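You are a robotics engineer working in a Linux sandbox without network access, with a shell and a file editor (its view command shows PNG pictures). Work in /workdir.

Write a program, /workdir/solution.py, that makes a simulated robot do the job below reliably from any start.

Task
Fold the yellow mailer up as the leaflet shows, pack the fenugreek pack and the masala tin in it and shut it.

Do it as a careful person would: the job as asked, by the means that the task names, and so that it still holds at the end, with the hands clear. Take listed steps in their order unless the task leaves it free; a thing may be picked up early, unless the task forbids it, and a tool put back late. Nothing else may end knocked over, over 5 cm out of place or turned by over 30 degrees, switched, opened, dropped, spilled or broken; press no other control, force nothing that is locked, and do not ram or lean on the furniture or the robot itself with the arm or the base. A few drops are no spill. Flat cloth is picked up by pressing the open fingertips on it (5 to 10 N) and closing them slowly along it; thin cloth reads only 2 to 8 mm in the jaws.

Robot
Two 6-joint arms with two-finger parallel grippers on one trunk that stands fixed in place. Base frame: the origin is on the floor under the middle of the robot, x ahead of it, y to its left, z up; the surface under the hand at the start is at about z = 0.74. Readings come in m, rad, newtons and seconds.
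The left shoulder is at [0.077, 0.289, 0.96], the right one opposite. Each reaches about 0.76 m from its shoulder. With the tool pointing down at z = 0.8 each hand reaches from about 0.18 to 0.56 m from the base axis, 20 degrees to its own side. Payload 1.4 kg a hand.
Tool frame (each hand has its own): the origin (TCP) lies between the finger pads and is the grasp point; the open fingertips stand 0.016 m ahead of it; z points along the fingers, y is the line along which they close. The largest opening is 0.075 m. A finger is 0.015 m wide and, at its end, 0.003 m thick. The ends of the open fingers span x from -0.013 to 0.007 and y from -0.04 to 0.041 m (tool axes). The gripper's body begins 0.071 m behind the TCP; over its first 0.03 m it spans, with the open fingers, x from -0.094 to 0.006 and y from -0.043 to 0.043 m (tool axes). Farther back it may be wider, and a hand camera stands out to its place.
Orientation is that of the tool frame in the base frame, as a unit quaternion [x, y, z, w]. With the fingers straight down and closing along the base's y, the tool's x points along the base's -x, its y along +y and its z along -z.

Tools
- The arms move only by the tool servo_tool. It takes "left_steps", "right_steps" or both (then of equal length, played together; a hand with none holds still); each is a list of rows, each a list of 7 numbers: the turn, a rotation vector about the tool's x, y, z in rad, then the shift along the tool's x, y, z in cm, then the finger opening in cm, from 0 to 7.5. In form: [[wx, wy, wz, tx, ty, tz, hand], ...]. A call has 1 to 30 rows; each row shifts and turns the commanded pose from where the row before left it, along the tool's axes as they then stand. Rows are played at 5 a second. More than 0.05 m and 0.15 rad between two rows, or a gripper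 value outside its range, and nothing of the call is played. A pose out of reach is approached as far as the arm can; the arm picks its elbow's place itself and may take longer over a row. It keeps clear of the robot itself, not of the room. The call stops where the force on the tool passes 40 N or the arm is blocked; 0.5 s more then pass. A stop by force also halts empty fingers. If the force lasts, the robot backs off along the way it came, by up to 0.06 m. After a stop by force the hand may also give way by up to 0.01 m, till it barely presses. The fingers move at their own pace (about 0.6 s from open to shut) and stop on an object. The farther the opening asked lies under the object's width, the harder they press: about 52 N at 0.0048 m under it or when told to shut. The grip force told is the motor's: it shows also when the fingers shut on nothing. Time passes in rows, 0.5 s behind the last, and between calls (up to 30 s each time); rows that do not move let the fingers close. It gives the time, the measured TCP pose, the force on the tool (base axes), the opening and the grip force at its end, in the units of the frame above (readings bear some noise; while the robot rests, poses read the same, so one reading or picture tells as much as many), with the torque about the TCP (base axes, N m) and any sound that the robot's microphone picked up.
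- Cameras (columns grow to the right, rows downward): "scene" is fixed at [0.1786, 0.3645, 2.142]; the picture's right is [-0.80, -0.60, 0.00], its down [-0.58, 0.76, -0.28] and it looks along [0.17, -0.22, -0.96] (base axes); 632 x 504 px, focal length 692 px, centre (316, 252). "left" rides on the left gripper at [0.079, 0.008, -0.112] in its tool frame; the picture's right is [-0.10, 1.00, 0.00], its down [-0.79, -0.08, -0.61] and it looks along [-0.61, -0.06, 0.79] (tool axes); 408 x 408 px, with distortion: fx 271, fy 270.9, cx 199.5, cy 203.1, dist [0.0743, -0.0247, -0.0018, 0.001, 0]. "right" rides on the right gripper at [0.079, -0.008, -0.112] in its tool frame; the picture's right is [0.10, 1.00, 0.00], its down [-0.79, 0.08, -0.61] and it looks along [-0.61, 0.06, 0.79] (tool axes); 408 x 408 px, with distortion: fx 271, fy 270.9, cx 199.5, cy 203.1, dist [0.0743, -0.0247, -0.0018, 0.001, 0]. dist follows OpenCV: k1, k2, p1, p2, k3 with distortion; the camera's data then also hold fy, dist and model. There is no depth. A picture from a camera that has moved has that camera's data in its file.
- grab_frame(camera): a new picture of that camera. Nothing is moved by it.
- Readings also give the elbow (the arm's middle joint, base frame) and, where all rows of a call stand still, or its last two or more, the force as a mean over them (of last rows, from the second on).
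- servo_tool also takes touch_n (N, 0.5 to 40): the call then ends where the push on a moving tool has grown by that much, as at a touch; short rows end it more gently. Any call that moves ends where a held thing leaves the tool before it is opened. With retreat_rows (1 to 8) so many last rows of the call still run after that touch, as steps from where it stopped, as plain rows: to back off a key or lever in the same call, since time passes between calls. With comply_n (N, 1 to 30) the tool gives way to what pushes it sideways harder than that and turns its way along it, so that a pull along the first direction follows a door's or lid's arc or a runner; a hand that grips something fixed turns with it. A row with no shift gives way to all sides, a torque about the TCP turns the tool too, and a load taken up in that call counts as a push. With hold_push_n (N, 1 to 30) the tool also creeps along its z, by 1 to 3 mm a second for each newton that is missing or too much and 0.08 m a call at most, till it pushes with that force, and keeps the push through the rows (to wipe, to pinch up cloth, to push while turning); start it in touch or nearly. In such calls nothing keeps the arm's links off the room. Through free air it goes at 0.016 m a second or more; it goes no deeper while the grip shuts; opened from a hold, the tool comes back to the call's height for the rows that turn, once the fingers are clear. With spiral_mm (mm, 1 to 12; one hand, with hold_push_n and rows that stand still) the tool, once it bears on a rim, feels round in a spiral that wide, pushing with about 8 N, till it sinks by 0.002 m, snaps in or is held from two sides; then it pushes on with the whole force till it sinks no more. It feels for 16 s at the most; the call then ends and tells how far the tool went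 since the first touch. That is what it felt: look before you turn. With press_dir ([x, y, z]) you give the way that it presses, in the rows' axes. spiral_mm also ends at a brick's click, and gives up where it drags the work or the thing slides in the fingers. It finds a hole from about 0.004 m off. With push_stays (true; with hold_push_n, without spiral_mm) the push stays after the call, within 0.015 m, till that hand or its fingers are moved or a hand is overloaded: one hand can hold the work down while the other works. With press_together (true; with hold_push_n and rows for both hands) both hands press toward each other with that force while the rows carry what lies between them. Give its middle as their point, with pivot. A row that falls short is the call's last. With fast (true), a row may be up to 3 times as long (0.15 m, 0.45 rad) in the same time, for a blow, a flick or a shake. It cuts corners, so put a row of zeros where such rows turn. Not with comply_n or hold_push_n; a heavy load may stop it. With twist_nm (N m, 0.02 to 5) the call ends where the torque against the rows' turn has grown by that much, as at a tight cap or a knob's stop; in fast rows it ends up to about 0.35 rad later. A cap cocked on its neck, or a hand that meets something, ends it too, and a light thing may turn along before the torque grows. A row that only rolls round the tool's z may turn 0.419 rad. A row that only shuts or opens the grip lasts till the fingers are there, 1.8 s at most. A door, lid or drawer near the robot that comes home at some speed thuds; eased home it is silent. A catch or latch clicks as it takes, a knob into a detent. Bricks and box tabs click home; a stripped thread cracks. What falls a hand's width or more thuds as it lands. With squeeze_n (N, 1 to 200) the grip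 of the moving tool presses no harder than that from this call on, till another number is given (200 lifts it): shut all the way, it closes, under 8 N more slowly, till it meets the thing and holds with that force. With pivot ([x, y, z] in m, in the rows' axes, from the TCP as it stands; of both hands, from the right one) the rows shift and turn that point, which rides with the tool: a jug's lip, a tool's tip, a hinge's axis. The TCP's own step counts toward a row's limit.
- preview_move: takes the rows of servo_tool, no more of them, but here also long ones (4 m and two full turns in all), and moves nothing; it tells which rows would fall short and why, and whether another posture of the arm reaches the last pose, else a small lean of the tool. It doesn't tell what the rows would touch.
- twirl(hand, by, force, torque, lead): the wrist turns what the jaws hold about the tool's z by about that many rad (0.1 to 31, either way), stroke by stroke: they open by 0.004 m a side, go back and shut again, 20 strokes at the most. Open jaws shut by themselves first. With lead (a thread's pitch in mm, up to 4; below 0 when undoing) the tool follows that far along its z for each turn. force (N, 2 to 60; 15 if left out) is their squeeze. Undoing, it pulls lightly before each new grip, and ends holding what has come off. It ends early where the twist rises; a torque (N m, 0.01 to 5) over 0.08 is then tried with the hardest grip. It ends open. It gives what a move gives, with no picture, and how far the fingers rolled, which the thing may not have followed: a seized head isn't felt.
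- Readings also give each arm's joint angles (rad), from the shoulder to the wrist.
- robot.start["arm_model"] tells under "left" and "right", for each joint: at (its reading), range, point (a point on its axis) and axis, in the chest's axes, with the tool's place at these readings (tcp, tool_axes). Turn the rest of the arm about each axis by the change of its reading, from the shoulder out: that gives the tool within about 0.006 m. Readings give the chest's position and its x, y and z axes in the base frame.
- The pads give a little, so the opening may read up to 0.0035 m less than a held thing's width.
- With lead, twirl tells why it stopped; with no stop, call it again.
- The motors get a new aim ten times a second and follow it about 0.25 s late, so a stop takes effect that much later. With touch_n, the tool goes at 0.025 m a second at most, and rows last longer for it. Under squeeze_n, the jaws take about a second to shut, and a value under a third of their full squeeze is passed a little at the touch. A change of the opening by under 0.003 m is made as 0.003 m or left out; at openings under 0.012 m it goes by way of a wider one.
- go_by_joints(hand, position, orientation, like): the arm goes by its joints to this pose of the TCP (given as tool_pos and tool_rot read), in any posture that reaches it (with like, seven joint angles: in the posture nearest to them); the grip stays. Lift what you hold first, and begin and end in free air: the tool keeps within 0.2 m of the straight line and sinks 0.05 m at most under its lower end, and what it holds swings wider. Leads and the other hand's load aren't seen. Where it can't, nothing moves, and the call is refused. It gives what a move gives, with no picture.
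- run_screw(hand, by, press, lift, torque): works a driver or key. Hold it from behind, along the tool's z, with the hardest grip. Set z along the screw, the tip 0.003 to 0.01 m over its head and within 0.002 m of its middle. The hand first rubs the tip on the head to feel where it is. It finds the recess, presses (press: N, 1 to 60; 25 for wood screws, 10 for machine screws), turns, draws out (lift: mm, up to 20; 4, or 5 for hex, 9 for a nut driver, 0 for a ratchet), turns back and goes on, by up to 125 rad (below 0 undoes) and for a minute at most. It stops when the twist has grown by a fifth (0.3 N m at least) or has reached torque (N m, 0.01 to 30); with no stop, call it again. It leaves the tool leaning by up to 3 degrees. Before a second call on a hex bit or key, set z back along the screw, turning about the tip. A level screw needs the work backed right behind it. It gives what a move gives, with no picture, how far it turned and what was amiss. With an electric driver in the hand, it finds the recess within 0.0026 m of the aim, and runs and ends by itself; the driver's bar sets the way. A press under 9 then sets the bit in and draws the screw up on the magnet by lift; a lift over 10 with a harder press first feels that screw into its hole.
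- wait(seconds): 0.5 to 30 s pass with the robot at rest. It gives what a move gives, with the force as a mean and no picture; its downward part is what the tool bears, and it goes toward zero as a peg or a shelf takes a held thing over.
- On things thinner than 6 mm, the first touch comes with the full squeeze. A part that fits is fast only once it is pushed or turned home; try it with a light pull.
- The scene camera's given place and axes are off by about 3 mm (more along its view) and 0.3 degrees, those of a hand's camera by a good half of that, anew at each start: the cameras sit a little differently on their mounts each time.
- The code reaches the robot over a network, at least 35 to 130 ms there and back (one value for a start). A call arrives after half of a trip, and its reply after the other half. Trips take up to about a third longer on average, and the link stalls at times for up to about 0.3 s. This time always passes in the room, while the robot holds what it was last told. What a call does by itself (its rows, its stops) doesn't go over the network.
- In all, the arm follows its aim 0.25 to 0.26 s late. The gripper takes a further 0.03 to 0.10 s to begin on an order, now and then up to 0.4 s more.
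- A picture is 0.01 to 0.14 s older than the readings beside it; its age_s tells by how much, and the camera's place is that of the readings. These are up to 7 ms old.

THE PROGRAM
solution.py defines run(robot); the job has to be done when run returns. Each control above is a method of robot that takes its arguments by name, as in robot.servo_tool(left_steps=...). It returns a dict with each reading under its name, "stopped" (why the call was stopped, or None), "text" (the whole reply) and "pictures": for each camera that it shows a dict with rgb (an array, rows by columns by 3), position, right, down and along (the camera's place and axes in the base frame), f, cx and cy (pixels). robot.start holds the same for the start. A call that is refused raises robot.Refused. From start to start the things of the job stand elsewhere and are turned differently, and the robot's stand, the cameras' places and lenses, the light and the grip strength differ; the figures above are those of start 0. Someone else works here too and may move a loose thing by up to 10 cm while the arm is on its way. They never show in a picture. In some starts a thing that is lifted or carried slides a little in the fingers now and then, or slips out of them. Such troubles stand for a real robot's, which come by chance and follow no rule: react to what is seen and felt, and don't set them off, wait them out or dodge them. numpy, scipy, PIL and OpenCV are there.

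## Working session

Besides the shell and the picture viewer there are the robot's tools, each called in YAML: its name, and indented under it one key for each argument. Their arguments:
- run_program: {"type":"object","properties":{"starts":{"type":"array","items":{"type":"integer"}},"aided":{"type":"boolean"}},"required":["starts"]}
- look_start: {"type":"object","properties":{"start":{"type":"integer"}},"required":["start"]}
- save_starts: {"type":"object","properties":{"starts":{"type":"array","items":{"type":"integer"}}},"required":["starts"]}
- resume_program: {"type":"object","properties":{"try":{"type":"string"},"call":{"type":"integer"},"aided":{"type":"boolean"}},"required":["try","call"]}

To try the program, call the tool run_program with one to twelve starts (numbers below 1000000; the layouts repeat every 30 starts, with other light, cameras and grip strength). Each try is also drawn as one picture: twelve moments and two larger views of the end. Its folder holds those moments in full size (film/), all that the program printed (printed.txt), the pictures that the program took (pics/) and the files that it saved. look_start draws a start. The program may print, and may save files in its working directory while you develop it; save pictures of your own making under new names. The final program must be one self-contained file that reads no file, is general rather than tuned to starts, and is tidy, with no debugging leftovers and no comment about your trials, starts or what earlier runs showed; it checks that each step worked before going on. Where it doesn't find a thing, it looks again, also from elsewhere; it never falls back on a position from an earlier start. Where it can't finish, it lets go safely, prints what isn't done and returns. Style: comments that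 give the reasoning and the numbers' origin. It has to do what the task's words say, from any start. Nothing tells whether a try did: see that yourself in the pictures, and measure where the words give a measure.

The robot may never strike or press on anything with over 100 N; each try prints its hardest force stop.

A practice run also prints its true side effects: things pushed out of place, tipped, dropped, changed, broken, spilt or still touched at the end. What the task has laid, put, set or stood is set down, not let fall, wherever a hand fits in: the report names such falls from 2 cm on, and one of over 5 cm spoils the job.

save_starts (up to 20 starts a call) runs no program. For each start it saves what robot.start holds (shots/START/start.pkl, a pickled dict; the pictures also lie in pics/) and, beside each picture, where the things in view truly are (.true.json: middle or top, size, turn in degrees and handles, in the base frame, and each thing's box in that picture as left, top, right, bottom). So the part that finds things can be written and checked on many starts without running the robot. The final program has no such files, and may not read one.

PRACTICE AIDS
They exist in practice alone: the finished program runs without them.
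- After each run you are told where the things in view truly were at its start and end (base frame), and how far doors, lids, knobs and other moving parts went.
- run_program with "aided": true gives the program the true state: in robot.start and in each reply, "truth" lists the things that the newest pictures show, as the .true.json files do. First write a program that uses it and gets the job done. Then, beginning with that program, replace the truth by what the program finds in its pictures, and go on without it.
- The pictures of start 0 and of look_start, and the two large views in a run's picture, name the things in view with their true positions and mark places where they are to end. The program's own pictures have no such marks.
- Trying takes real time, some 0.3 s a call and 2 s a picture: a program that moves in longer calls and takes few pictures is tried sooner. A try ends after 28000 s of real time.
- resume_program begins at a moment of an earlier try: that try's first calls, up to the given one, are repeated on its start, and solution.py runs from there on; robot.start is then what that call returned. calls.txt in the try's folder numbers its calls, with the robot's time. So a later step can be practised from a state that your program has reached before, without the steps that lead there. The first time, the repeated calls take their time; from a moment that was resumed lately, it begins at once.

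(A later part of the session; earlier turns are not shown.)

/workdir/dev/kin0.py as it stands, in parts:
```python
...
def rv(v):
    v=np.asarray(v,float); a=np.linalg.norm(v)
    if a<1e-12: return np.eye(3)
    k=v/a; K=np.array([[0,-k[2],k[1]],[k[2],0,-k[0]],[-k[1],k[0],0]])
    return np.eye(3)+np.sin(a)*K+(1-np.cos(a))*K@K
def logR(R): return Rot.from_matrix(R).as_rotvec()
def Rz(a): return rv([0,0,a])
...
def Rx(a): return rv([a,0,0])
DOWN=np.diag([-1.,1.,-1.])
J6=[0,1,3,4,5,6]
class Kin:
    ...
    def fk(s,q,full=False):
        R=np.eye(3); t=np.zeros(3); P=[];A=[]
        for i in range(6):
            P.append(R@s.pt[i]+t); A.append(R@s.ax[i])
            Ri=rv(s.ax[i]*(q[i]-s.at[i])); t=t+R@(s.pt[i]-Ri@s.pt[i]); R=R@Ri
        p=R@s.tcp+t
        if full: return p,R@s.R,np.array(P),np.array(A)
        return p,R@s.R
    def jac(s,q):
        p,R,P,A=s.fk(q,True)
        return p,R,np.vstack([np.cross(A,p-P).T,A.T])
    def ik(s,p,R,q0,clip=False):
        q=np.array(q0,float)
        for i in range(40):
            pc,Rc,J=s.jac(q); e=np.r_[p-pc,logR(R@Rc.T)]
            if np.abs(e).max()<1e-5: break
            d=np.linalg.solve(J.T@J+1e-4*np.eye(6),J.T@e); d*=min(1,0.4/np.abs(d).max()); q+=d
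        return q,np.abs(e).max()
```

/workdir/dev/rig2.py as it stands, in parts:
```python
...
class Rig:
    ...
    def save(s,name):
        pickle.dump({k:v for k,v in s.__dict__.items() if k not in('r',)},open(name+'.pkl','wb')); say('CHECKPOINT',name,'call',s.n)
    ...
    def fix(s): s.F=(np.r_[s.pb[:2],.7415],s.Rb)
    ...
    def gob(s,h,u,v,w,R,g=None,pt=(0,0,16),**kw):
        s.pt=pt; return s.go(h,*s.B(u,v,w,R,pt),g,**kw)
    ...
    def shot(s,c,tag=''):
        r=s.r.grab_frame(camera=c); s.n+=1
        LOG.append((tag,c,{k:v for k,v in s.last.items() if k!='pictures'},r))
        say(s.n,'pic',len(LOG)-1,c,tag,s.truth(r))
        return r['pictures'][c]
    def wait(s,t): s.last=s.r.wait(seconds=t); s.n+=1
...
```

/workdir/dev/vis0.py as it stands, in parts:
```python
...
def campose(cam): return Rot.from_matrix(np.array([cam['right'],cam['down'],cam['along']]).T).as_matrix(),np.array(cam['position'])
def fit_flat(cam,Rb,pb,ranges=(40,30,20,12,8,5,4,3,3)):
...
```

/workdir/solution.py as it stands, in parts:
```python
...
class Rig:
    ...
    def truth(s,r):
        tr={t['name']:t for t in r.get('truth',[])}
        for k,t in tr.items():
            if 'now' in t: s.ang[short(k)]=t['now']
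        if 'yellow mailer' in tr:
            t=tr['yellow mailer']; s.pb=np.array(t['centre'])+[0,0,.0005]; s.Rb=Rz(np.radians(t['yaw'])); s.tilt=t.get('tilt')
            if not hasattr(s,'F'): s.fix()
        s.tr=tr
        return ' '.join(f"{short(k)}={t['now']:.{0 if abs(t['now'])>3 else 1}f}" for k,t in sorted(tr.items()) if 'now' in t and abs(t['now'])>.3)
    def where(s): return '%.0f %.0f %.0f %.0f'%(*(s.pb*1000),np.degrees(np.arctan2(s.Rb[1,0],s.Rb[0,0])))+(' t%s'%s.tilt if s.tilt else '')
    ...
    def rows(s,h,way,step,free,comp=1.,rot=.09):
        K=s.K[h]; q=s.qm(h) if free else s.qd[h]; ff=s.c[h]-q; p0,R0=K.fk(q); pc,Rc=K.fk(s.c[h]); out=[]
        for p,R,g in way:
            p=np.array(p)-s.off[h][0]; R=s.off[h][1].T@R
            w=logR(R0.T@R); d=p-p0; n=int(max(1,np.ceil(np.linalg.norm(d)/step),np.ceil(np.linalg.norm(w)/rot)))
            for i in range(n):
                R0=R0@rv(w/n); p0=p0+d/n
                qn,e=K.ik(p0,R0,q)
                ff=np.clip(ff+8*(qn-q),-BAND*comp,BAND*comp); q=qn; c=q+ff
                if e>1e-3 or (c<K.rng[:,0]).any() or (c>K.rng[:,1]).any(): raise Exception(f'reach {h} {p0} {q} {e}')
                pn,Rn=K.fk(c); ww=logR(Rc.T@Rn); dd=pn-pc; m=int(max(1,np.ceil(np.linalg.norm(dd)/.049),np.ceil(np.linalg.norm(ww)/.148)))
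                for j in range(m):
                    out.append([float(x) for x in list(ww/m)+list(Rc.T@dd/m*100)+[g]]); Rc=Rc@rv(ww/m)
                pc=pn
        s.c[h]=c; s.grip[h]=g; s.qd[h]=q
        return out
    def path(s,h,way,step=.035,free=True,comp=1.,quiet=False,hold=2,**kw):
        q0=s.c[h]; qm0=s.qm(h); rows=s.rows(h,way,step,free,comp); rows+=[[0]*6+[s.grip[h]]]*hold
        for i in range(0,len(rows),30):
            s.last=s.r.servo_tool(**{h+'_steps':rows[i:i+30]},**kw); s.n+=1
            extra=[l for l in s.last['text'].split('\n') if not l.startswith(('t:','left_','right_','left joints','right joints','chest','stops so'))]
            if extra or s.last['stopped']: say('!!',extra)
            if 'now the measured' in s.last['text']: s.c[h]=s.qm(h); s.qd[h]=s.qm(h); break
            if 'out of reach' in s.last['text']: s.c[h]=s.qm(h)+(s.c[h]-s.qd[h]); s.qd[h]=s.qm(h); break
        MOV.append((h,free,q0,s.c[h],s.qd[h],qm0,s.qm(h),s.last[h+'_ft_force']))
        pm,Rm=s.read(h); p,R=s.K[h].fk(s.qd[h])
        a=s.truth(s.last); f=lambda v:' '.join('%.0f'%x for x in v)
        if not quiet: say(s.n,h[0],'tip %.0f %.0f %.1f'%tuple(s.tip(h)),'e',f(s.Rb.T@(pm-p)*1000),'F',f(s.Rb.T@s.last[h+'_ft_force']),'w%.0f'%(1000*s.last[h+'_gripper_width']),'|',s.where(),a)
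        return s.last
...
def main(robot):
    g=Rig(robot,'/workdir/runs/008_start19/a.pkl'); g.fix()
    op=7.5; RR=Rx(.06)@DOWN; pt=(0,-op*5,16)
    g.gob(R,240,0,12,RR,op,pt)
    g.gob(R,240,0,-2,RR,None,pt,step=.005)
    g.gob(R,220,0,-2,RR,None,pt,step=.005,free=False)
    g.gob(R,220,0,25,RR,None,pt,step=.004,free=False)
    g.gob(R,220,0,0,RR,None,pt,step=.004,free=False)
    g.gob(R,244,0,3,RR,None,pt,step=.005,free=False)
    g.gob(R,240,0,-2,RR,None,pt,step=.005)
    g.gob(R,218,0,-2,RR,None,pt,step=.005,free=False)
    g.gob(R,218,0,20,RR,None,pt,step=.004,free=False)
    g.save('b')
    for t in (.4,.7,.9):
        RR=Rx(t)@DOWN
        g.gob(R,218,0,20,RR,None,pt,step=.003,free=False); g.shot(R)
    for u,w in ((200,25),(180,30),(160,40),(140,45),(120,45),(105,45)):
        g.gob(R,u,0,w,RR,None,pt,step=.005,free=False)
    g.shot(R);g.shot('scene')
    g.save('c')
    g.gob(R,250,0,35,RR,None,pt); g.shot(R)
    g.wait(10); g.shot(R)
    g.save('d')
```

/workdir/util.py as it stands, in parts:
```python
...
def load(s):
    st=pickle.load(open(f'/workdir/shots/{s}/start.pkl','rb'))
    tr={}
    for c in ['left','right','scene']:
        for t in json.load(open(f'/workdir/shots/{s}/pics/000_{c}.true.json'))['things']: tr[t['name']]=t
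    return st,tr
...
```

View /workdir/v/leaf.png

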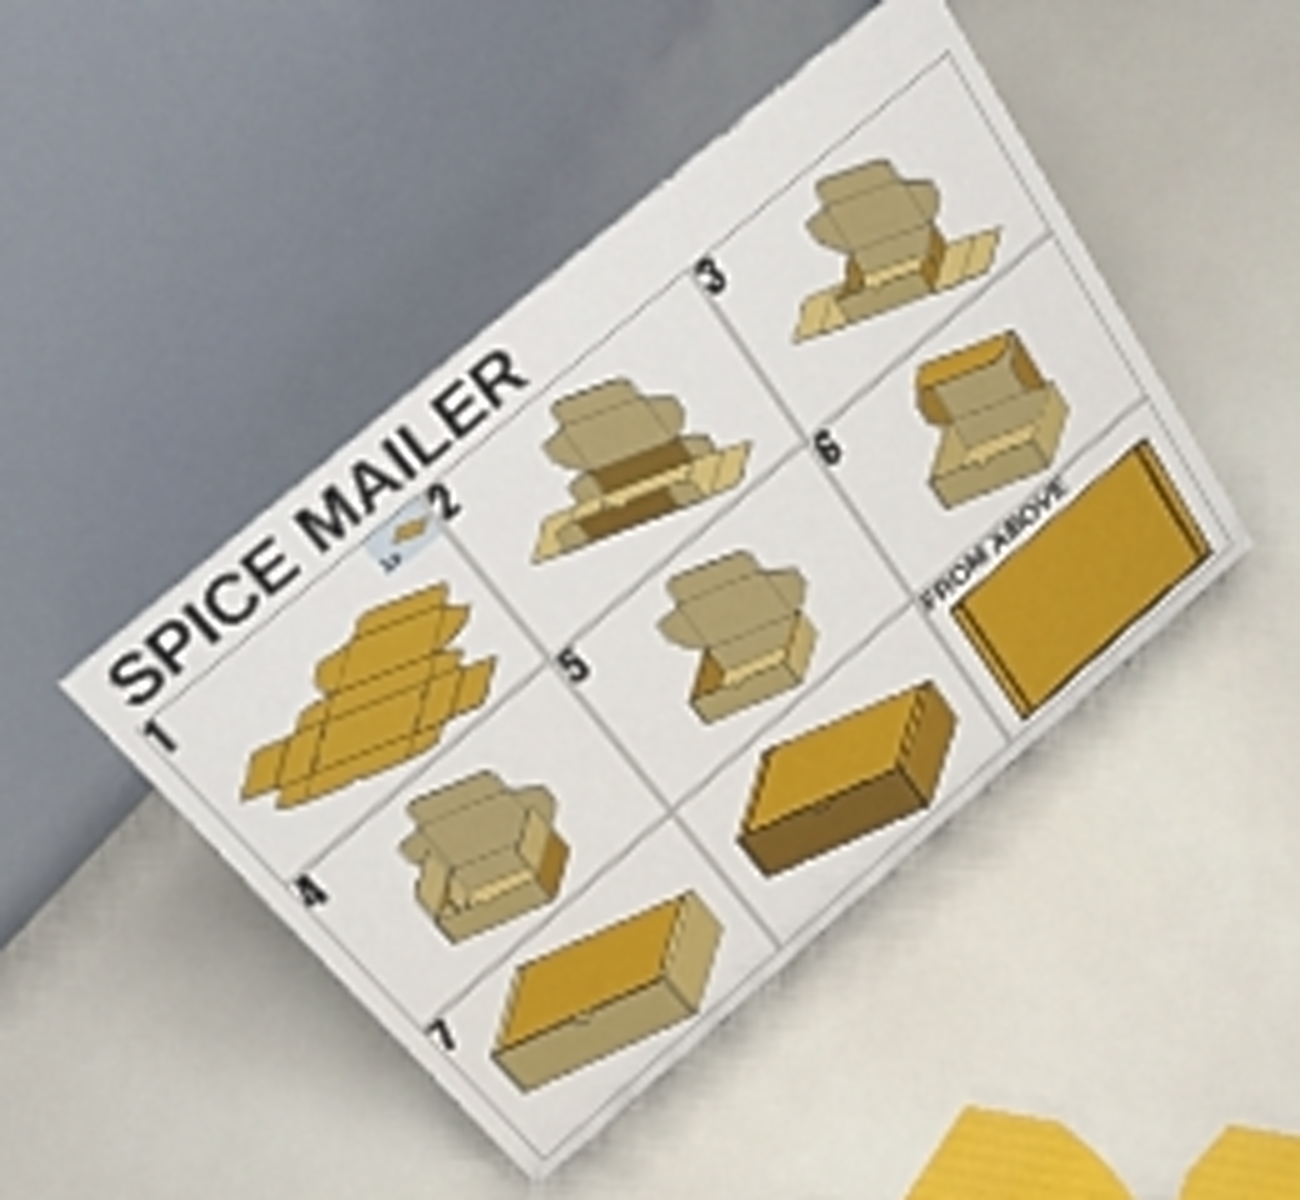

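View /workdir/runs/012_start19/film.png

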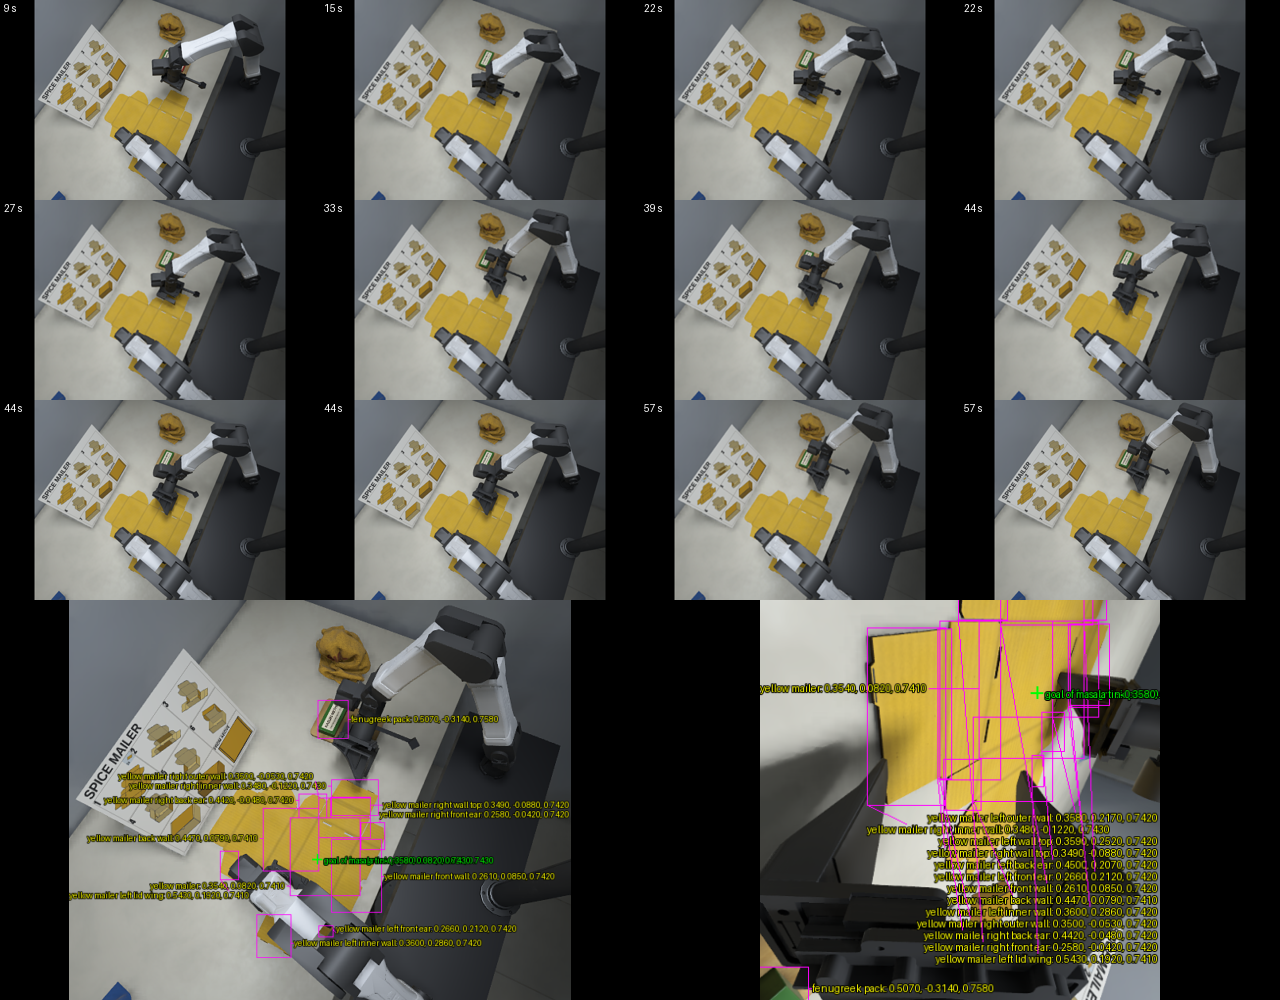

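```bash
cd /workdir/dev; cat > e2.py <<'E'
def edge(g):
    a,b,c=[np.radians(g.ang.get(k,0)) for k in('ROW','RWT','RIW')]
    d=lambda t:np.array([np.cos(t),np.sin(t)])
    return np.array([103.2,0])+63.1*d(a)+6.7*d(a+b)+62*d(a+b+c),a+b+c
def main(robot):
    g=Rig(robot,'/workdir/runs/008_start19/a.pkl'); g.fix()
    op=7.5; RR=Rx(.03)@DOWN; pt=(0,-op*5,16)
    g.gob(R,240,0,12,RR,op,pt)
    g.gob(R,240,0,-5,RR,None,pt,step=.005)
    g.gob(R,215,0,-5,RR,None,pt,step=.005,free=False)
    g.gob(R,213,0,15,RR,None,pt,step=.005,free=False)
    for i in range(9):
        e,t=edge(g)
        if t>1.4 or (i>1 and t<.05): break
        g.gob(R,e[0]-22,0,e[1]+14,RR,None,pt,step=.006,free=False,hold=0)
    g.shot(R); g.save('b')
    if t>.5:
        e,t=edge(g)
        g.gob(R,e[0]+10,0,e[1]-20,RR,None,pt,step=.006,free=False)
        g.shot(R)
        for u in (150,130,110,100):
            g.gob(R,u,0,50,RR,None,pt,step=.006,free=False)
        g.shot(R); g.save('c')
        g.gob(R,200,0,50,RR,None,pt,step=.01,free=False); g.shot(R)
        g.wait(10); g.shot(R)
        g.save('d')
E
cat > ../mk.sh <<'E'
cd /workdir/dev; cat rig2.py e2.py > ../solution.py
E
cat > ../o.sh <<'E'
cat $(ls -d /workdir/runs/*|tail -1)/out.txt
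E
sh ../mk.sh
```

```text
(no output)
```

resume_program:
  try: "runs/008_start19"
  call: 7
  aided: true

```text
start 19: the program ran to its end; ended at 19 s after 7 calls; force stops 0; side effects: spice mailer is still touched; picture: runs/013_start19/film.png
truly, at the start (base frame, m): yellow mailer middle [0.354, 0.083, 0.741], turned -92.0 degrees; fenugreek pack middle [0.507, -0.314, 0.758], turned -88.0 degrees; yellow mailer inside top [0.358, 0.083, 0.743], turned -92.0 degrees; masala tin middle [0.413, -0.318, 0.758], turned -88.0 degrees; yellow mailer front wall middle [0.261, 0.086, 0.741], turned to 0.0 degrees (shut 90.0, open 0.0); yellow mailer right front ear middle [0.258, -0.042, 0.741], turned to -0.0 degrees (shut 90.0, open 0.0); yellow mailer right outer wall middle [0.35, -0.052, 0.741], turned to 0.0 degrees (shut 90.0, open 0.0); yellow mailer left front ear middle [0.266, 0.213, 0.741], turned to -0.0 degrees (shut 90.0, open 0.0); yellow mailer right inner wall middle [0.348, -0.121, 0.741], turned to 0.0 degrees (shut 90.0, open 0.0); yellow mailer right wall top middle [0.349, -0.087, 0.741], turned to 0.0 degrees (shut 90.0, open 0.0); yellow mailer left outer wall middle [0.358, 0.218, 0.741], turned to 0.0 degrees (shut 90.0, open 0.0); yellow mailer back wall middle [0.447, 0.08, 0.741], turned to -0.0 degrees (shut 90.0, open 0.0); bamboo board middle [0.46, -0.316, 0.744], turned -88.0 degrees; yellow mailer right back ear middle [0.442, -0.047, 0.741], turned to 0.0 degrees (shut 90.0, open 0.0); yellow mailer left wall top middle [0.359, 0.253, 0.741], turned to 0.0 degrees (shut 90.0, open 0.0); yellow mailer left back ear middle [0.45, 0.208, 0.741], turned to 0.0 degrees (shut 90.0, open 0.0)
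truly, at the end (base frame, m): yellow mailer middle [0.354, 0.083, 0.741], turned -92.0 degrees; fenugreek pack middle [0.507, -0.314, 0.758], turned -88.0 degrees; yellow mailer inside top [0.358, 0.083, 0.743], turned -92.0 degrees; yellow mailer right wall top middle [0.349, -0.087, 0.742], turned to 0.1 degrees (shut 90.0, open 0.0); yellow mailer right inner wall middle [0.348, -0.121, 0.742], turned to 0.0 degrees (shut 90.0, open 0.0); yellow mailer right outer wall middle [0.35, -0.052, 0.741], turned to -0.0 degrees (shut 90.0, open 0.0); yellow mailer left outer wall middle [0.358, 0.218, 0.741], turned to 0.0 degrees (shut 90.0, open 0.0); yellow mailer left wall top middle [0.359, 0.253, 0.741], turned to -0.0 degrees (shut 90.0, open 0.0); yellow mailer left front ear middle [0.266, 0.213, 0.741], turned to 0.0 degrees (shut 90.0, open 0.0); yellow mailer left back ear middle [0.449, 0.207, 0.741], turned to 0.0 degrees (shut 90.0, open 0.0); yellow mailer right back ear middle [0.442, -0.047, 0.742], turned to 0.0 degrees (shut 90.0, open 0.0); yellow mailer right front ear middle [0.258, -0.042, 0.742], turned to -0.0 degrees (shut 90.0, open 0.0); yellow mailer front wall middle [0.261, 0.086, 0.741], turned to 0.0 degrees (shut 90.0, open 0.0); yellow mailer back wall middle [0.447, 0.08, 0.741], turned to 0.0 degrees (shut 90.0, open 0.0); yellow mailer left inner wall middle [0.36, 0.287, 0.742], turned to -0.0 degrees (shut 90.0, open 0.0); yellow mailer left lid wing middle [0.543, 0.193, 0.741], turned to 0.0 degrees (shut 90.0, open 0.0)
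truly, parts that move: yellow mailer front wall turns from 90 (shut) to 0 (open) degrees: 0 at the start, 0 to 0 on the way, 0 at the end; yellow mailer right front ear turns from 90 (shut) to 0 (open) degrees: -0 at the start, -0 to -0 on the way, -0 at the end; yellow mailer right outer wall turns from 90 (shut) to 0 (open) degrees: 0 at the start, 0 to 0 on the way, -0 at the end; yellow mailer left front ear turns from 90 (shut) to 0 (open) degrees: -0 at the start, -0 to -0 on the way, 0 at the end; yellow mailer right inner wall turns from 90 (shut) to 0 (open) degrees: 0 at the start, 0 to 0 on the way, 0 at the end; yellow mailer right wall top turns from 90 (shut) to 0 (open) degrees: 0 at the start, 0 to 0.1 on the way, 0.1 at the end; yellow mailer left outer wall turns from 90 (shut) to 0 (open) degrees: 0 at the start, 0 to 0 on the way, 0 at the end; yellow mailer back wall turns from 90 (shut) to 0 (open) degrees: -0 at the start, -0 to -0 on the way, 0 at the end
```

```bash
sh /workdir/o.sh
```

```text
8 r tip 241 -4 11.6 e 1 -4 -0 F -1 -0 0 w75 | 354 83 741 -92 
9 r tip 242 -4 1.0 e 2 -4 6 F 1 -1 6 w75 | 354 83 741 -92 
10 r tip 230 -5 5.7 e 14 -5 9 F 5 -3 6 w74 | 354 83 741 -92 
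11 r tip 217 -2 11.5 e 4 -2 -4 F 1 -0 -3 w75 | 354 83 741 -92 
12 r tip 216 -1 11.2 e 3 -1 -4 F 0 1 -0 w75 | 354 83 741 -92 
13 r tip 216 -1 11.3 e 3 -1 -4 F 1 1 -0 w75 | 354 83 741 -92 
14 pic 0 right  
CHECKPOINT b call 14
```

```bash
cd /workdir/dev; cat > fitk.py <<'E'
import pickle,glob,sys
from kin0 import *
np.set_printoptions(precision=3,suppress=True,linewidth=170)
st=pickle.load(open('/workdir/shots/19/start.pkl','rb'))
for h in ('left','right'):
    K=Kin(st['arm_model'][h],np.array([0,0,.96])); A=[];b=[]
    for r in ('008','009','010','012','013'):
        MOV=pickle.load(open(glob.glob(f'/workdir/runs/{r}_*')[0]+'/log.pkl','rb'))[2]
        for m in MOV:
            if m[0]!=h: continue
            c,qm,F=m[3],m[6],np.array(m[7]); J=K.jac(qm)[2]; M=np.linalg.inv(J.T)[:3]
            A.append(np.c_[M*(qm-c),M]); b.append(F)
    A=np.vstack(A); b=np.concatenate(b)
    x=np.linalg.lstsq(A,b,rcond=None)[0]; print(h,len(b)//3,x,np.std(A@x-b))
E
python3 fitk.py; python3 - <<'E'
import pickle
st=pickle.load(open('/workdir/shots/19/start.pkl','rb'))
print(st['arm_model']['right']); print(st.keys())
E
```

```text
left 4 [ 22.018  58.579  17.698  30.361  11.492  28.358  35.421  11.15   10.617  10.109 157.442 -35.296] 0.6008696774368534
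right 82 [43.751 27.384 19.156 10.245 -4.125  0.731 -0.547 -0.073  0.05   0.06   0.816  0.397] 1.1169976668304364
{'at': [0.21468, 0.14329, 0.0, 1.61391, 1.38474, 1.5584, 0.20857], 'range': [[-2.58309, 3.01942], [-1.53589, 2.05949], [0.0, 0.0], [0.03491, 3.05433], [-1.53589, 1.53589], [0.03491, 3.10669], [-2.05949, 2.05949]], 'point': [[0.06, -0.3, -0.0409], [0.0795, -0.2957, 0.0], [0.0795, -0.2957, 0.0], [0.1164, -0.2877, 0.2613], [0.3625, -0.234, 0.2748], [0.4011, -0.2256, 0.2008], [0.3624, -0.2336, 0.1656]], 'axis': [[0.0, 0.0, 1.0], [-0.2131, 0.977, 0.0], [0.0, 0.0, 0.0], [-0.2131, 0.977, 0.0], [-0.2131, 0.977, 0.0], [-0.977, -0.2131, 0.0003], [-0.0029, 0.0121, -0.9999]], 'slides': [False, False, False, False, False, False, False], 'tcp': [0.318, -0.2323, 0.0347], 'tool_axes': [[-1.0, -0.0062, 0.0029], [-0.0062, 0.9999, 0.0121], [-0.0029, 0.0121, -0.9999]]}
dict_keys(['stopped', 'text', 't', 'left_tool_pos', 'left_tool_rot', 'left_ft_force', 'left_moment', 'left_gripper_width', 'left_gripper_force', 'left_joint angles', 'left_elbow', 'right_tool_pos', 'right_tool_rot', 'right_ft_force', 'right_moment', 'right_gripper_width', 'right_gripper_force', 'right_joint angles', 'right_elbow', 'chest position', 'chest axes', 'pictures', 'arm_model'])
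```

```bash
cd /workdir; python3 dev/show.py 12 0 2 5 -s 1.5 -n 3
```

```text
(no output)
```

View /workdir/v/a.png

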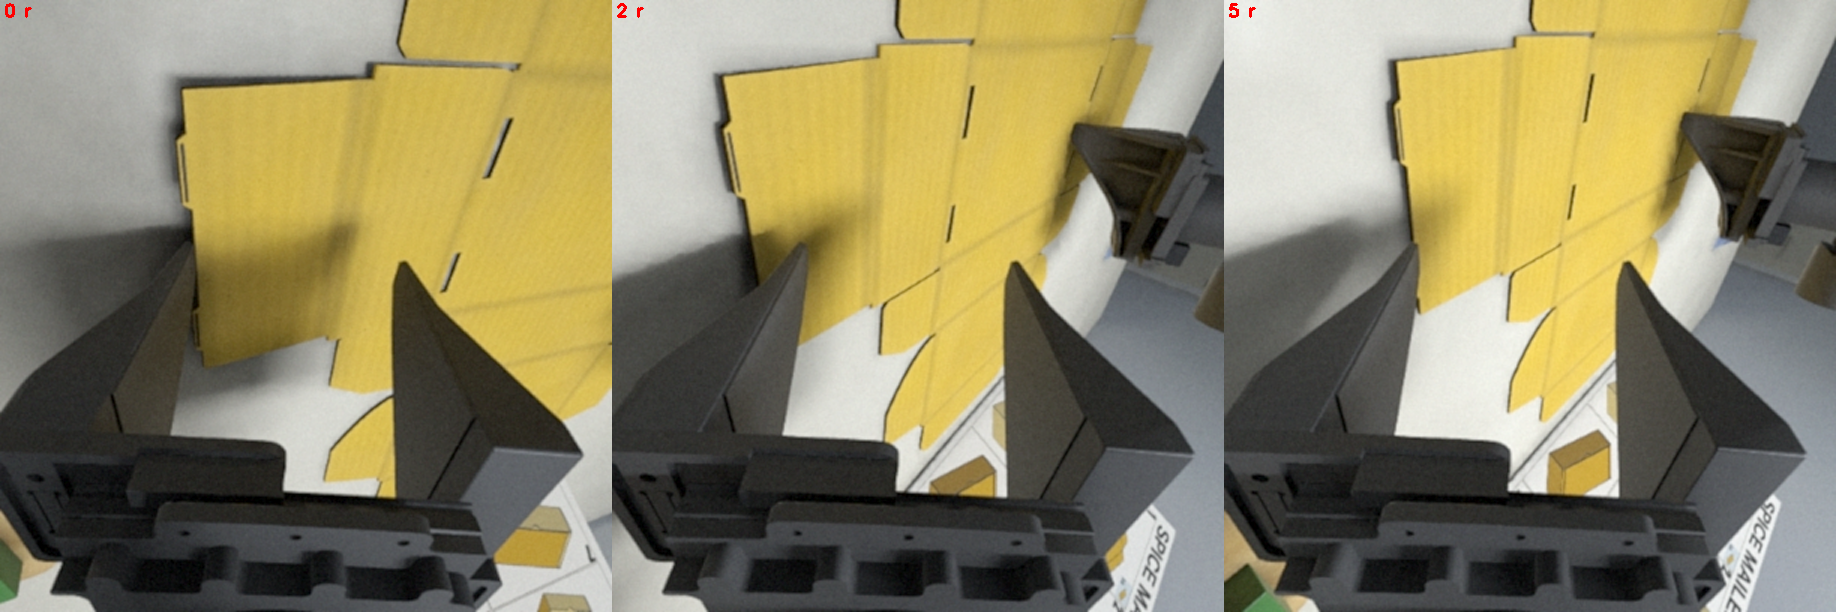

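```bash
cd /workdir/dev; cat > rig3.py <<'E'
import time,pickle,os,sys
sys.path.insert(0,'/workdir/dev')
from vis0 import *
np.set_printoptions(precision=3,suppress=True,linewidth=170)
LOG=[];MOV=[]
_out=open('out.txt','w')
def say(*a): print(*a,file=_out,flush=True)
def short(n): return ''.join(w[0] for w in n.replace('yellow mailer','').split()).upper() or 'B'
BAND=np.array([7,21,16,12,15,14])/1000
KP=np.array([80,80,80,10,10,10.])
L,R='left','right'
Z3=np.zeros(3)
class Rig:
    def __init__(s,robot,state=None):
        s.r=robot; s.last=robot.start; s.n=0; s.pt={L:(0,0,16),R:(0,0,16)}; s.dq={L:np.zeros(6),R:np.zeros(6)}
        if state:
            d=pickle.load(open(state,'rb'))
            if not isinstance(d['pt'],dict): del d['pt']
            s.__dict__.update(d)
            if not hasattr(s,'F'): s.fix()
            return
        s.c={}; s.grip={}; s.K={}; s.off={}; s.ang={}; s.qd={}
        for h in (L,R):
            s.grip[h]=7.5; s.K[h]=Kin(robot.start['arm_model'][h],np.array([0,0,.96])); s.c[h]=s.qm(h); s.qd[h]=s.qm(h); s.off[h]=(np.zeros(3),np.eye(3))
        s.truth(robot.start)
    def save(s,name):
        pickle.dump({k:v for k,v in s.__dict__.items() if k not in('r',)},open(name+'.pkl','wb')); say('CHECKPOINT',name,'call',s.n)
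    def truth(s,r):
        tr={t['name']:t for t in r.get('truth',[])}
        for k,t in tr.items():
            if 'now' in t: s.ang[short(k)]=t['now']
        if 'yellow mailer' in tr:
            t=tr['yellow mailer']; s.pb=np.array(t['centre'])+[0,0,.0005]; s.Rb=Rz(np.radians(t['yaw'])); s.tilt=t.get('tilt')
            if not hasattr(s,'F'): s.fix()
        s.tr=tr
        return ' '.join(f"{short(k)}={t['now']:.{0 if abs(t['now'])>3 else 1}f}" for k,t in sorted(tr.items()) if 'now' in t and abs(t['now'])>.3)
    def where(s):
        d=s.F[1].T@(s.pb-s.F[0])*1000; a=np.degrees(logR(s.F[1].T@s.Rb)[2])
        return ('B %.0f %.0f %.0f %.0f'%(*d,a) if max(abs(d).max(),abs(a))>1.1 else '')+(' t%s'%s.tilt if s.tilt else '')
    def fix(s): s.F=(np.r_[s.pb[:2],.7415],s.Rb)
    def qm(s,h): return np.array(s.last[h+'_joint angles'])[J6]
    def read(s,h): return np.array(s.last[h+'_tool_pos']),Rot.from_quat(s.last[h+'_tool_rot']).as_matrix()
    def pose(s,h):
        p,R=s.read(h); return p+s.off[h][0],s.off[h][1]@R
    def tip(s,h):
        p,R=s.pose(h); return s.F[1].T@(p+R@np.array(s.pt[h])/1000-s.F[0])*1000
    def rows(s,h,way,step,free,comp=1.,rot=.09):
        "way: (p,R,grip,force); force acts at s.pt"
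        K=s.K[h]; q=s.qm(h) if free else s.qd[h]; dq=np.zeros(6) if free else s.dq[h]; ff=s.c[h]-q-dq; p0,R0=K.fk(q); pc,Rc=K.fk(s.c[h]); out=[]
        pt=np.array(s.pt[h])/1000; p0=p0+R0@pt; g0=s.grip[h]
        def defl(q,F):
            p,R,P,A=K.fk(q,True); return np.cross(A,p+R@pt-P)@F/KP
        for p,R,g,F in way:
            R=s.off[h][1].T@R; p=np.array(p)-s.off[h][0]+R@pt; dq0=dq
            w=logR(R0.T@R); d=p-p0; df=np.linalg.norm(K.fk(q+defl(q,F)-dq)[0]-K.fk(q)[0])/2
            n=int(max(1,np.ceil(max(df,np.linalg.norm(d))/step),np.ceil(np.linalg.norm(w)/rot)))
            for i in range(1,n+1):
                R0=R0@rv(w/n); p0=p0+d/n
                qn,e=K.ik(p0-R0@pt,R0,q); dn=dq0*(1-i/n)+defl(qn,F)*i/n
                ff=np.clip(ff+8*(qn-q+dn-dq),-BAND*comp,BAND*comp); q=qn; dq=dn; c=q+dq+ff
                if e>1e-3 or (c<K.rng[:,0]).any() or (c>K.rng[:,1]).any(): raise Exception(f'reach {h} {p0} {q} {e}')
                pn,Rn=K.fk(c); ww=logR(Rc.T@Rn); dd=pn-pc; m=int(max(1,np.ceil(np.linalg.norm(dd)/.049),np.ceil(np.linalg.norm(ww)/.148)))
                for j in range(m):
                    out.append([float(x) for x in list(ww/m)+list(Rc.T@dd/m*100)+[g0+(g-g0)*i/n]]); Rc=Rc@rv(ww/m)
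                pc=pn
            g0=g
        s.c[h]=c; s.grip[h]=g; s.qd[h]=q; s.dq[h]=dq
        return out
    def play(s,rows,hold=2,quiet=False,**kw):
        n=max(map(len,rows.values()))+hold
        rows={h:r+[[0]*6+[s.grip[h]]]*(n-len(r)) for h,r in rows.items()}
        for i in range(0,n,30):
            s.last=s.r.servo_tool(**{h+'_steps':r[i:i+30] for h,r in rows.items()},**kw); s.n+=1
            extra=[l for l in s.last['text'].split('\n') if not l.startswith(('t:','left_','right_','left joints','right joints','chest','stops so'))]
            if extra or s.last['stopped']: say('!!',extra)
            if 'now the measured' in s.last['text'] or 'out of reach' in s.last['text']:
                for h in rows: s.c[h]=s.qm(h); s.qd[h]=s.qm(h); s.dq[h]=np.zeros(6)
                break
        a=s.truth(s.last); f=lambda v:' '.join('%.0f'%x for x in v); o=[]
        for h in rows:
            MOV.append((h,s.c[h],s.qd[h],s.dq[h],s.qm(h),s.last[h+'_ft_force'],s.last[h+'_moment']))
            pm,Rm=s.read(h); p,R=s.K[h].fk(s.qd[h])
            o+=[h[0],'%.0f %.0f %.1f'%tuple(s.tip(h)),'r',f(np.degrees(s.F[1].T@logR(Rm@R.T))),'F',f(s.F[1].T@s.last[h+'_ft_force']),'w%.0f'%(1000*s.last[h+'_gripper_width']),'|']
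        if not quiet: say(s.n,*o,s.where(),a)
        return s.last
    def B(s,u,v,w,R=DOWN,pt=(0,0,16)):
        pb,Rb=s.F; R=Rb@Rz(np.pi/2)@R
        return pb+Rb@np.array([u,v,w])/1000-R@np.array(pt)/1000,R
    def plan(s,h,way,pt=None,step=.035,free=False,**kw):
        "way: (u,v,w,R[,grip[,force]]) in the box frame"
        if pt is not None: s.pt[h]=pt
        W=[]; g=s.grip[h]
        for w in way:
            if len(w)>4 and w[4] is not None: g=w[4]
            W.append((*s.B(*w[:4],s.pt[h]),g,s.F[1]@np.array(w[5]) if len(w)>5 else Z3))
        return s.rows(h,W,step,free,**kw)
    def path(s,h,way,pt=None,step=.035,free=False,rot=.09,**kw): return s.play({h:s.plan(h,way,pt,step,free,rot=rot)},**kw)
    def go(s,h,*w,**kw): return s.path(h,[w],**kw)
    def shot(s,c,tag=''):
        r=s.r.grab_frame(camera=c); s.n+=1
        LOG.append((tag,c,{k:v for k,v in s.last.items() if k!='pictures'},r))
        say(s.n,'pic',len(LOG)-1,c,tag,s.truth(r))
        return r['pictures'][c]
    def wait(s,t): s.last=s.r.wait(seconds=t); s.n+=1; say(s.n,'wait',s.truth(s.last))
    def cal(s,h):
        cam=s.shot(h,'cal'); Rc,pc,res,*_=fit_flat(cam,s.Rb,s.pb); R0,p0=campose(cam); pm,_=s.read(h)
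        s.off[h]=(Rc@R0.T@(pm-p0)+pc-pm,Rc@R0.T); say('cal',h,s.off[h][0]*1000,np.median(abs(res)))
def run(robot):
    try: main(robot)
    finally: pickle.dump((robot.start,LOG,MOV),open('log.pkl','wb'))
E
cat > ../mk.sh <<'E'
cd /workdir/dev; cat rig3.py e2.py > ../solution.py
E
cat > e2.py <<'E'
def main(robot):
    g=Rig(robot,'/workdir/runs/008_start19/a.pkl')
    op=7.5; pt=(0,-op*5,16)
    for t,fl,fd in ((.1,6,3),(.2,6,3),(.35,6,3),(.5,6,3),(.1,9,3),(.2,4,1)):
        RR=Rx(t)@DOWN; say('--',t,fl,fd)
        g.go(R,241,0,12,RR,op,pt=pt,quiet=True)
        g.path(R,[(241,0,0,RR),(241,0,0,RR,None,(0,0,-fd))],step=.005)
        g.go(R,233,0,0,RR,None,(-fl,0,-fd),step=.004)
        g.path(R,[(232,0,0,RR,None,(-fl,0,0)),(230,0,20,RR,None,(-fl,0,1.5))],step=.004)
        g.path(R,[(232,0,3,RR,None,(-fl,0,0)),(241,0,3,RR)],step=.008,quiet=True)
E
sh ../mk.sh
```

```text
(no output)
```

resume_program:
  try: "runs/008_start19"
  call: 7
  aided: true

```text
start 19: the program ran to its end; ended at 68 s after 30 calls; force stops 0; side effects: spice mailer is still touched; picture: runs/014_start19/film.png
truly, at the start (base frame, m): yellow mailer middle [0.354, 0.083, 0.741], turned -92.0 degrees; fenugreek pack middle [0.507, -0.314, 0.758], turned -88.0 degrees; yellow mailer inside top [0.358, 0.083, 0.743], turned -92.0 degrees; masala tin middle [0.413, -0.318, 0.758], turned -88.0 degrees; yellow mailer front wall middle [0.261, 0.086, 0.741], turned to 0.0 degrees (shut 90.0, open 0.0); yellow mailer right front ear middle [0.258, -0.042, 0.741], turned to -0.0 degrees (shut 90.0, open 0.0); yellow mailer right outer wall middle [0.35, -0.052, 0.741], turned to 0.0 degrees (shut 90.0, open 0.0); yellow mailer left front ear middle [0.266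, 0.213, 0.741], turned to -0.0 degrees (shut 90.0, open 0.0); yellow mailer right inner wall middle [0.348, -0.121, 0.741], turned to 0.0 degrees (shut 90.0, open 0.0); yellow mailer right wall top middle [0.349, -0.087, 0.741], turned to 0.0 degrees (shut 90.0, open 0.0); yellow mailer left outer wall middle [0.358, 0.218, 0.741], turned to 0.0 degrees (shut 90.0, open 0.0); yellow mailer back wall middle [0.447, 0.08, 0.741], turned to -0.0 degrees (shut 90.0, open 0.0); bamboo board middle [0.46, -0.316, 0.744], turned -88.0 degrees; yellow mailer right back ear middle [0.442, -0.047, 0.741], turned to 0.0 degrees (shut 90.0, open 0.0); yellow mailer left wall top middle [0.359, 0.253, 0.741], turned to 0.0 degrees (shut 90.0, open 0.0); yellow mailer left back ear middle [0.45, 0.208, 0.741], turned to 0.0 degrees (shut 90.0, open 0.0)
truly, at the end (base frame, m): yellow mailer middle [0.354, 0.082, 0.741], turned -92.0 degrees; fenugreek pack middle [0.507, -0.314, 0.758], turned -88.0 degrees; yellow mailer inside top [0.358, 0.082, 0.743], turned -92.0 degrees; yellow mailer right inner wall middle [0.348, -0.122, 0.744], turned to 1.3 degrees (shut 90.0, open 0.0); yellow mailer right wall top middle [0.349, -0.088, 0.742], turned to 1.2 degrees (shut 90.0, open 0.0); yellow mailer left outer wall middle [0.358, 0.217, 0.742], turned to 0.0 degrees (shut 90.0, open 0.0); yellow mailer right outer wall middle [0.35, -0.053, 0.742], turned to 0.8 degrees (shut 90.0, open 0.0); yellow mailer left wall top middle [0.359, 0.252, 0.742], turned to -0.0 degrees (shut 90.0, open 0.0); yellow mailer left back ear middle [0.45, 0.207, 0.742], turned to 0.0 degrees (shut 90.0, open 0.0); yellow mailer left front ear middle [0.266, 0.212, 0.742], turned to 0.0 degrees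 (shut 90.0, open 0.0); yellow mailer right front ear middle [0.259, -0.043, 0.742], turned to 0.0 degrees (shut 90.0, open 0.0); yellow mailer front wall middle [0.261, 0.085, 0.742], turned to 0.0 degrees (shut 90.0, open 0.0); yellow mailer back wall middle [0.447, 0.079, 0.742], turned to 0.0 degrees (shut 90.0, open 0.0); yellow mailer left inner wall middle [0.36, 0.286, 0.742], turned to -0.0 degrees (shut 90.0, open 0.0); yellow mailer right back ear middle [0.442, -0.048, 0.742], turned to 0.0 degrees (shut 90.0, open 0.0); yellow mailer left lid wing middle [0.543, 0.192, 0.742], turned to 0.0 degrees (shut 90.0, open 0.0)
truly, parts that move: yellow mailer front wall turns from 90 (shut) to 0 (open) degrees: 0 at the start, 0 to 0 on the way, 0 at the end; yellow mailer right front ear turns from 90 (shut) to 0 (open) degrees: -0 at the start, -0 to -0 on the way, 0 at the end; yellow mailer right outer wall turns from 90 (shut) to 0 (open) degrees: 0 at the start, 0 to 8.9 on the way, 0.8 at the end; yellow mailer left front ear turns from 90 (shut) to 0 (open) degrees: -0 at the start, -0 to -0 on the way, 0 at the end; yellow mailer right inner wall turns from 90 (shut) to 0 (open) degrees: 0 at the start, 0 to 10.7 on the way, 1.3 at the end; yellow mailer right wall top turns from 90 (shut) to 0 (open) degrees: 0 at the start, 0 to 10.6 on the way, 1.2 at the end; yellow mailer left outer wall turns from 90 (shut) to 0 (open) degrees: 0 at the start, 0 to 0 on the way, 0 at the end; yellow mailer back wall turns from 90 (shut) to 0 (open) degrees: -0 at the start, -0 to -0 on the way, 0 at the end
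```

```bash
sh /workdir/o.sh; cd /workdir/dev; cat > fitk.py <<'E'
import pickle,glob,sys
from kin0 import *
np.set_printoptions(precision=3,suppress=True,linewidth=170)
st,_,MOV=pickle.load(open(sorted(glob.glob('/workdir/runs/*'))[-1]+'/log.pkl','rb'))
st=pickle.load(open('/workdir/shots/19/start.pkl','rb'))
for h in ('left','right'):
    K=Kin(st['arm_model'][h],np.array([0,0,.96])); A=[];b=[]
    for m in MOV:
        if m[0]!=h: continue
        J=K.jac(m[4])[2]; A.append(m[4]-m[1]); b.append(J.T@np.r_[m[5],m[6]])
    if not A: continue
    A=np.array(A); b=np.array(b)
    for j in range(6):
        x=np.polyfit(A[:,j],b[:,j],1); print(h,j,x,np.std(np.polyval(x,A[:,j])-b[:,j]).round(3),np.std(b[:,j]).round(3))
E
python3 fitk.py
```

```text
-- 0.1 6 3
9 r 241 -3 0.1 r -0 -0 0 F -1 0 8 w75 |  
10 r 230 -3 0.5 r -0 1 -0 F 9 -4 5 w75 |  
11 r 228 -3 19.9 r -1 1 -0 F 7 -0 -2 w75 |  RIW=6 ROW=2.4 RWT=6
-- 0.2 6 3
14 r 243 -2 -0.0 r -1 -0 0 F -1 1 10 w75 |  RIW=1.1 RWT=1.1
15 r 230 -2 0.4 r -1 1 -0 F 8 -3 6 w75 |  RIW=1.1 RWT=1.1
16 r 227 -1 20.6 r -1 1 -0 F 8 1 -1 w75 |  RIW=7 ROW=2.7 RWT=7
-- 0.35 6 3
19 r 243 -2 -0.2 r -1 -0 -0 F 1 -0 8 w75 |  RIW=1.2 ROW=0.4 RWT=1.1
20 r 230 -1 0.4 r -0 1 0 F 7 -3 6 w75 |  RIW=1.2 RWT=1.1
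21 r 227 -1 20.3 r -1 1 -0 F 7 0 -2 w75 |  RIW=6 ROW=3 RWT=7
-- 0.5 6 3
24 r 245 -3 -0.1 r -0 -1 0 F 1 -0 9 w75 |  RIW=1.2 ROW=0.5 RWT=1.2
25 r 229 -0 0.3 r -0 1 0 F 8 -2 3 w75 |  RIW=1.2 ROW=0.4 RWT=1.2
26 r 218 0 24.5 r -0 3 -0 F 4 0 -1 w75 |  RIW=7 ROW=9 RWT=8
-- 0.1 9 3
29 r 242 -4 -0.0 r -0 -0 -0 F 1 -0 9 w75 |  RIW=1.2 ROW=0.5 RWT=1.2
30 r 229 -3 0.6 r -0 1 -1 F 12 -3 3 w75 |  RIW=1.2 ROW=0.4 RWT=1.2
31 r 226 -3 21.2 r -1 1 -0 F 10 -0 -1 w75 |  RIW=11 RWT=11
-- 0.2 4 1
34 r 243 -2 0.3 r -0 -0 0 F -1 1 6 w75 |  RIW=1.2 ROW=0.4 RWT=1.1
35 r 231 -1 0.5 r -0 1 -0 F 7 -3 3 w75 |  RIW=1.1 ROW=0.4 RWT=1.1
36 r 229 -0 20.3 r -0 1 -0 F 5 1 -2 w75 |  RIW=5 ROW=5 RWT=5
right 0 [53.636 -0.273] 0.232 0.977
right 1 [30.541 -0.302] 0.885 1.213
right 2 [58.905 -0.153] 0.469 1.425
right 3 [19.388 -0.243] 0.522 0.878
right 4 [11.906 -0.027] 0.153 0.611
right 5 [ 9.392 -0.034] 0.044 0.22
```

```bash
cd /workdir/dev; cat > e2.py <<'E'
def main(robot):
    g=Rig(robot,'/workdir/runs/008_start19/a.pkl')
    op=7.5; pt=(0,-op*5,16)
    t,fl,fd=.5,6,3
    RR=Rx(t)@DOWN
    g.go(R,241,0,12,RR,op,pt=pt,quiet=True)
    g.path(R,[(241,0,0,RR),(241,0,0,RR,None,(0,0,-fd))],step=.005)
    g.go(R,233,0,0,RR,None,(-fl,0,-fd),step=.004)
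    g.path(R,[(232,0,0,RR,None,(-fl,0,0)),(230,0,20,RR,None,(-fl,0,1.5))],step=.004)
    if g.ang['ROW']<2: return
    for u,w in ((210,35),(190,50),(165,60),(140,65),(120,62),(104,60)):
        g.go(R,u,0,w,RR,None,(-3,0,1),step=.006,hold=0)
    g.shot(R); g.save('b')
    g.go(R,160,0,60,RR,step=.01); g.shot(R); g.wait(5)
    for u,w in ((104,55),(85,52),(70,48)):
        g.go(R,u,0,w,RR,None,(-3,0,0),step=.008,hold=0)
    g.shot(R); g.save('c')
    g.go(R,160,0,60,RR,step=.01); g.shot(R); g.wait(10); g.shot('scene'); g.save('d')
E
sh ../mk.sh
```

```text
(no output)
```

resume_program:
  try: "runs/008_start19"
  call: 7
  aided: true

```text
start 19: the program ran to its end; ended at 18 s after 4 calls; force stops 0; side effects: spice mailer is still touched; picture: runs/015_start19/film.png
truly, at the start (base frame, m): yellow mailer middle [0.354, 0.083, 0.741], turned -92.0 degrees; fenugreek pack middle [0.507, -0.314, 0.758], turned -88.0 degrees; yellow mailer inside top [0.358, 0.083, 0.743], turned -92.0 degrees; masala tin middle [0.413, -0.318, 0.758], turned -88.0 degrees; yellow mailer front wall middle [0.261, 0.086, 0.741], turned to 0.0 degrees (shut 90.0, open 0.0); yellow mailer right front ear middle [0.258, -0.042, 0.741], turned to -0.0 degrees (shut 90.0, open 0.0); yellow mailer right outer wall middle [0.35, -0.052, 0.741], turned to 0.0 degrees (shut 90.0, open 0.0); yellow mailer left front ear middle [0.266, 0.213, 0.741], turned to -0.0 degrees (shut 90.0, open 0.0); yellow mailer right inner wall middle [0.348, -0.121, 0.741], turned to 0.0 degrees (shut 90.0, open 0.0); yellow mailer right wall top middle [0.349, -0.087, 0.741], turned to 0.0 degrees (shut 90.0, open 0.0); yellow mailer left outer wall middle [0.358, 0.218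, 0.741], turned to 0.0 degrees (shut 90.0, open 0.0); yellow mailer back wall middle [0.447, 0.08, 0.741], turned to -0.0 degrees (shut 90.0, open 0.0); bamboo board middle [0.46, -0.316, 0.744], turned -88.0 degrees; yellow mailer right back ear middle [0.442, -0.047, 0.741], turned to 0.0 degrees (shut 90.0, open 0.0); yellow mailer left wall top middle [0.359, 0.253, 0.741], turned to 0.0 degrees (shut 90.0, open 0.0); yellow mailer left back ear middle [0.45, 0.208, 0.741], turned to 0.0 degrees (shut 90.0, open 0.0)
truly, at the end (base frame, m): yellow mailer middle [0.354, 0.083, 0.741], turned -92.0 degrees; fenugreek pack middle [0.507, -0.314, 0.758], turned -88.0 degrees; yellow mailer inside top [0.358, 0.083, 0.743], turned -92.0 degrees; yellow mailer left outer wall middle [0.358, 0.218, 0.741], turned to 0.0 degrees (shut 90.0, open 0.0); yellow mailer right wall top middle [0.349, -0.087, 0.742], turned to 0.6 degrees (shut 90.0, open 0.0); yellow mailer right inner wall middle [0.348, -0.121, 0.743], turned to 0.7 degrees (shut 90.0, open 0.0); yellow mailer right outer wall middle [0.35, -0.052, 0.742], turned to 0.3 degrees (shut 90.0, open 0.0); yellow mailer left wall top middle [0.359, 0.253, 0.741], turned to -0.0 degrees (shut 90.0, open 0.0); yellow mailer left front ear middle [0.266, 0.213, 0.742], turned to 0.0 degrees (shut 90.0, open 0.0); yellow mailer left back ear middle [0.449, 0.207, 0.741], turned to 0.0 degrees (shut 90.0, open 0.0); yellow mailer front wall middle [0.261, 0.086, 0.742], turned to 0.0 degrees (shut 90.0, open 0.0); yellow mailer back wall middle [0.447, 0.08, 0.741], turned to 0.0 degrees (shut 90.0, open 0.0); yellow mailer right front ear middle [0.258, -0.042, 0.742], turned to 0.0 degrees (shut 90.0, open 0.0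); yellow mailer right back ear middle [0.442, -0.047, 0.742], turned to 0.0 degrees (shut 90.0, open 0.0); yellow mailer left inner wall middle [0.36, 0.287, 0.742], turned to -0.0 degrees (shut 90.0, open 0.0); yellow mailer left lid wing middle [0.543, 0.193, 0.741], turned to 0.0 degrees (shut 90.0, open 0.0)
truly, parts that move: yellow mailer front wall turns from 90 (shut) to 0 (open) degrees: 0 at the start, 0 to 0 on the way, 0 at the end; yellow mailer right front ear turns from 90 (shut) to 0 (open) degrees: -0 at the start, -0 to -0 on the way, 0 at the end; yellow mailer right outer wall turns from 90 (shut) to 0 (open) degrees: 0 at the start, 0 to 0.3 on the way, 0.3 at the end; yellow mailer left front ear turns from 90 (shut) to 0 (open) degrees: -0 at the start, -0 to -0 on the way, 0 at the end; yellow mailer right inner wall turns from 90 (shut) to 0 (open) degrees: 0 at the start, 0 to 0.7 on the way, 0.7 at the end; yellow mailer right wall top turns from 90 (shut) to 0 (open) degrees: 0 at the start, 0 to 0.6 on the way, 0.6 at the end; yellow mailer left outer wall turns from 90 (shut) to 0 (open) degrees: 0 at the start, 0 to 0 on the way, 0 at the end; yellow mailer back wall turns from 90 (shut) to 0 (open) degrees: -0 at the start, -0 to -0 on the way, 0 at the end
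```

```bash
sh /workdir/o.sh; cd /workdir; python3 dev/show.py - -n 3
```

```text
9 r 243 -2 -0.4 r -0 -0 -0 F 1 0 8 w75 |  
10 r 230 -0 0.6 r 0 1 0 F 8 -4 3 w75 |  
11 r 202 -1 31.0 r -0 6 1 F 0 -1 -3 w75 |  RIW=0.7 RWT=0.6Traceback (most recent call last):
  File "/workdir/dev/show.py", line 25, in <module>
    cv2.imwrite('/workdir/v/a.png',np.vstack([np.hstack(ims[k:k+nc]) for k in range(0,len(ims),nc)]))
                                   ~~~~~~~~~^^^^^^^^^^^^^^^^^^^^^^^^^^^^^^^^^^^^^^^^^^^^^^^^^^^^^^^^
    return _nx.concatenate(arrs, 0, dtype=dtype, casting=casting)
           ~~~~~~~~~~~~~~~^^^^^^^^^^^^^^^^^^^^^^^^^^^^^^^^^^^^^^^
ValueError: need at least one array to concatenate
```

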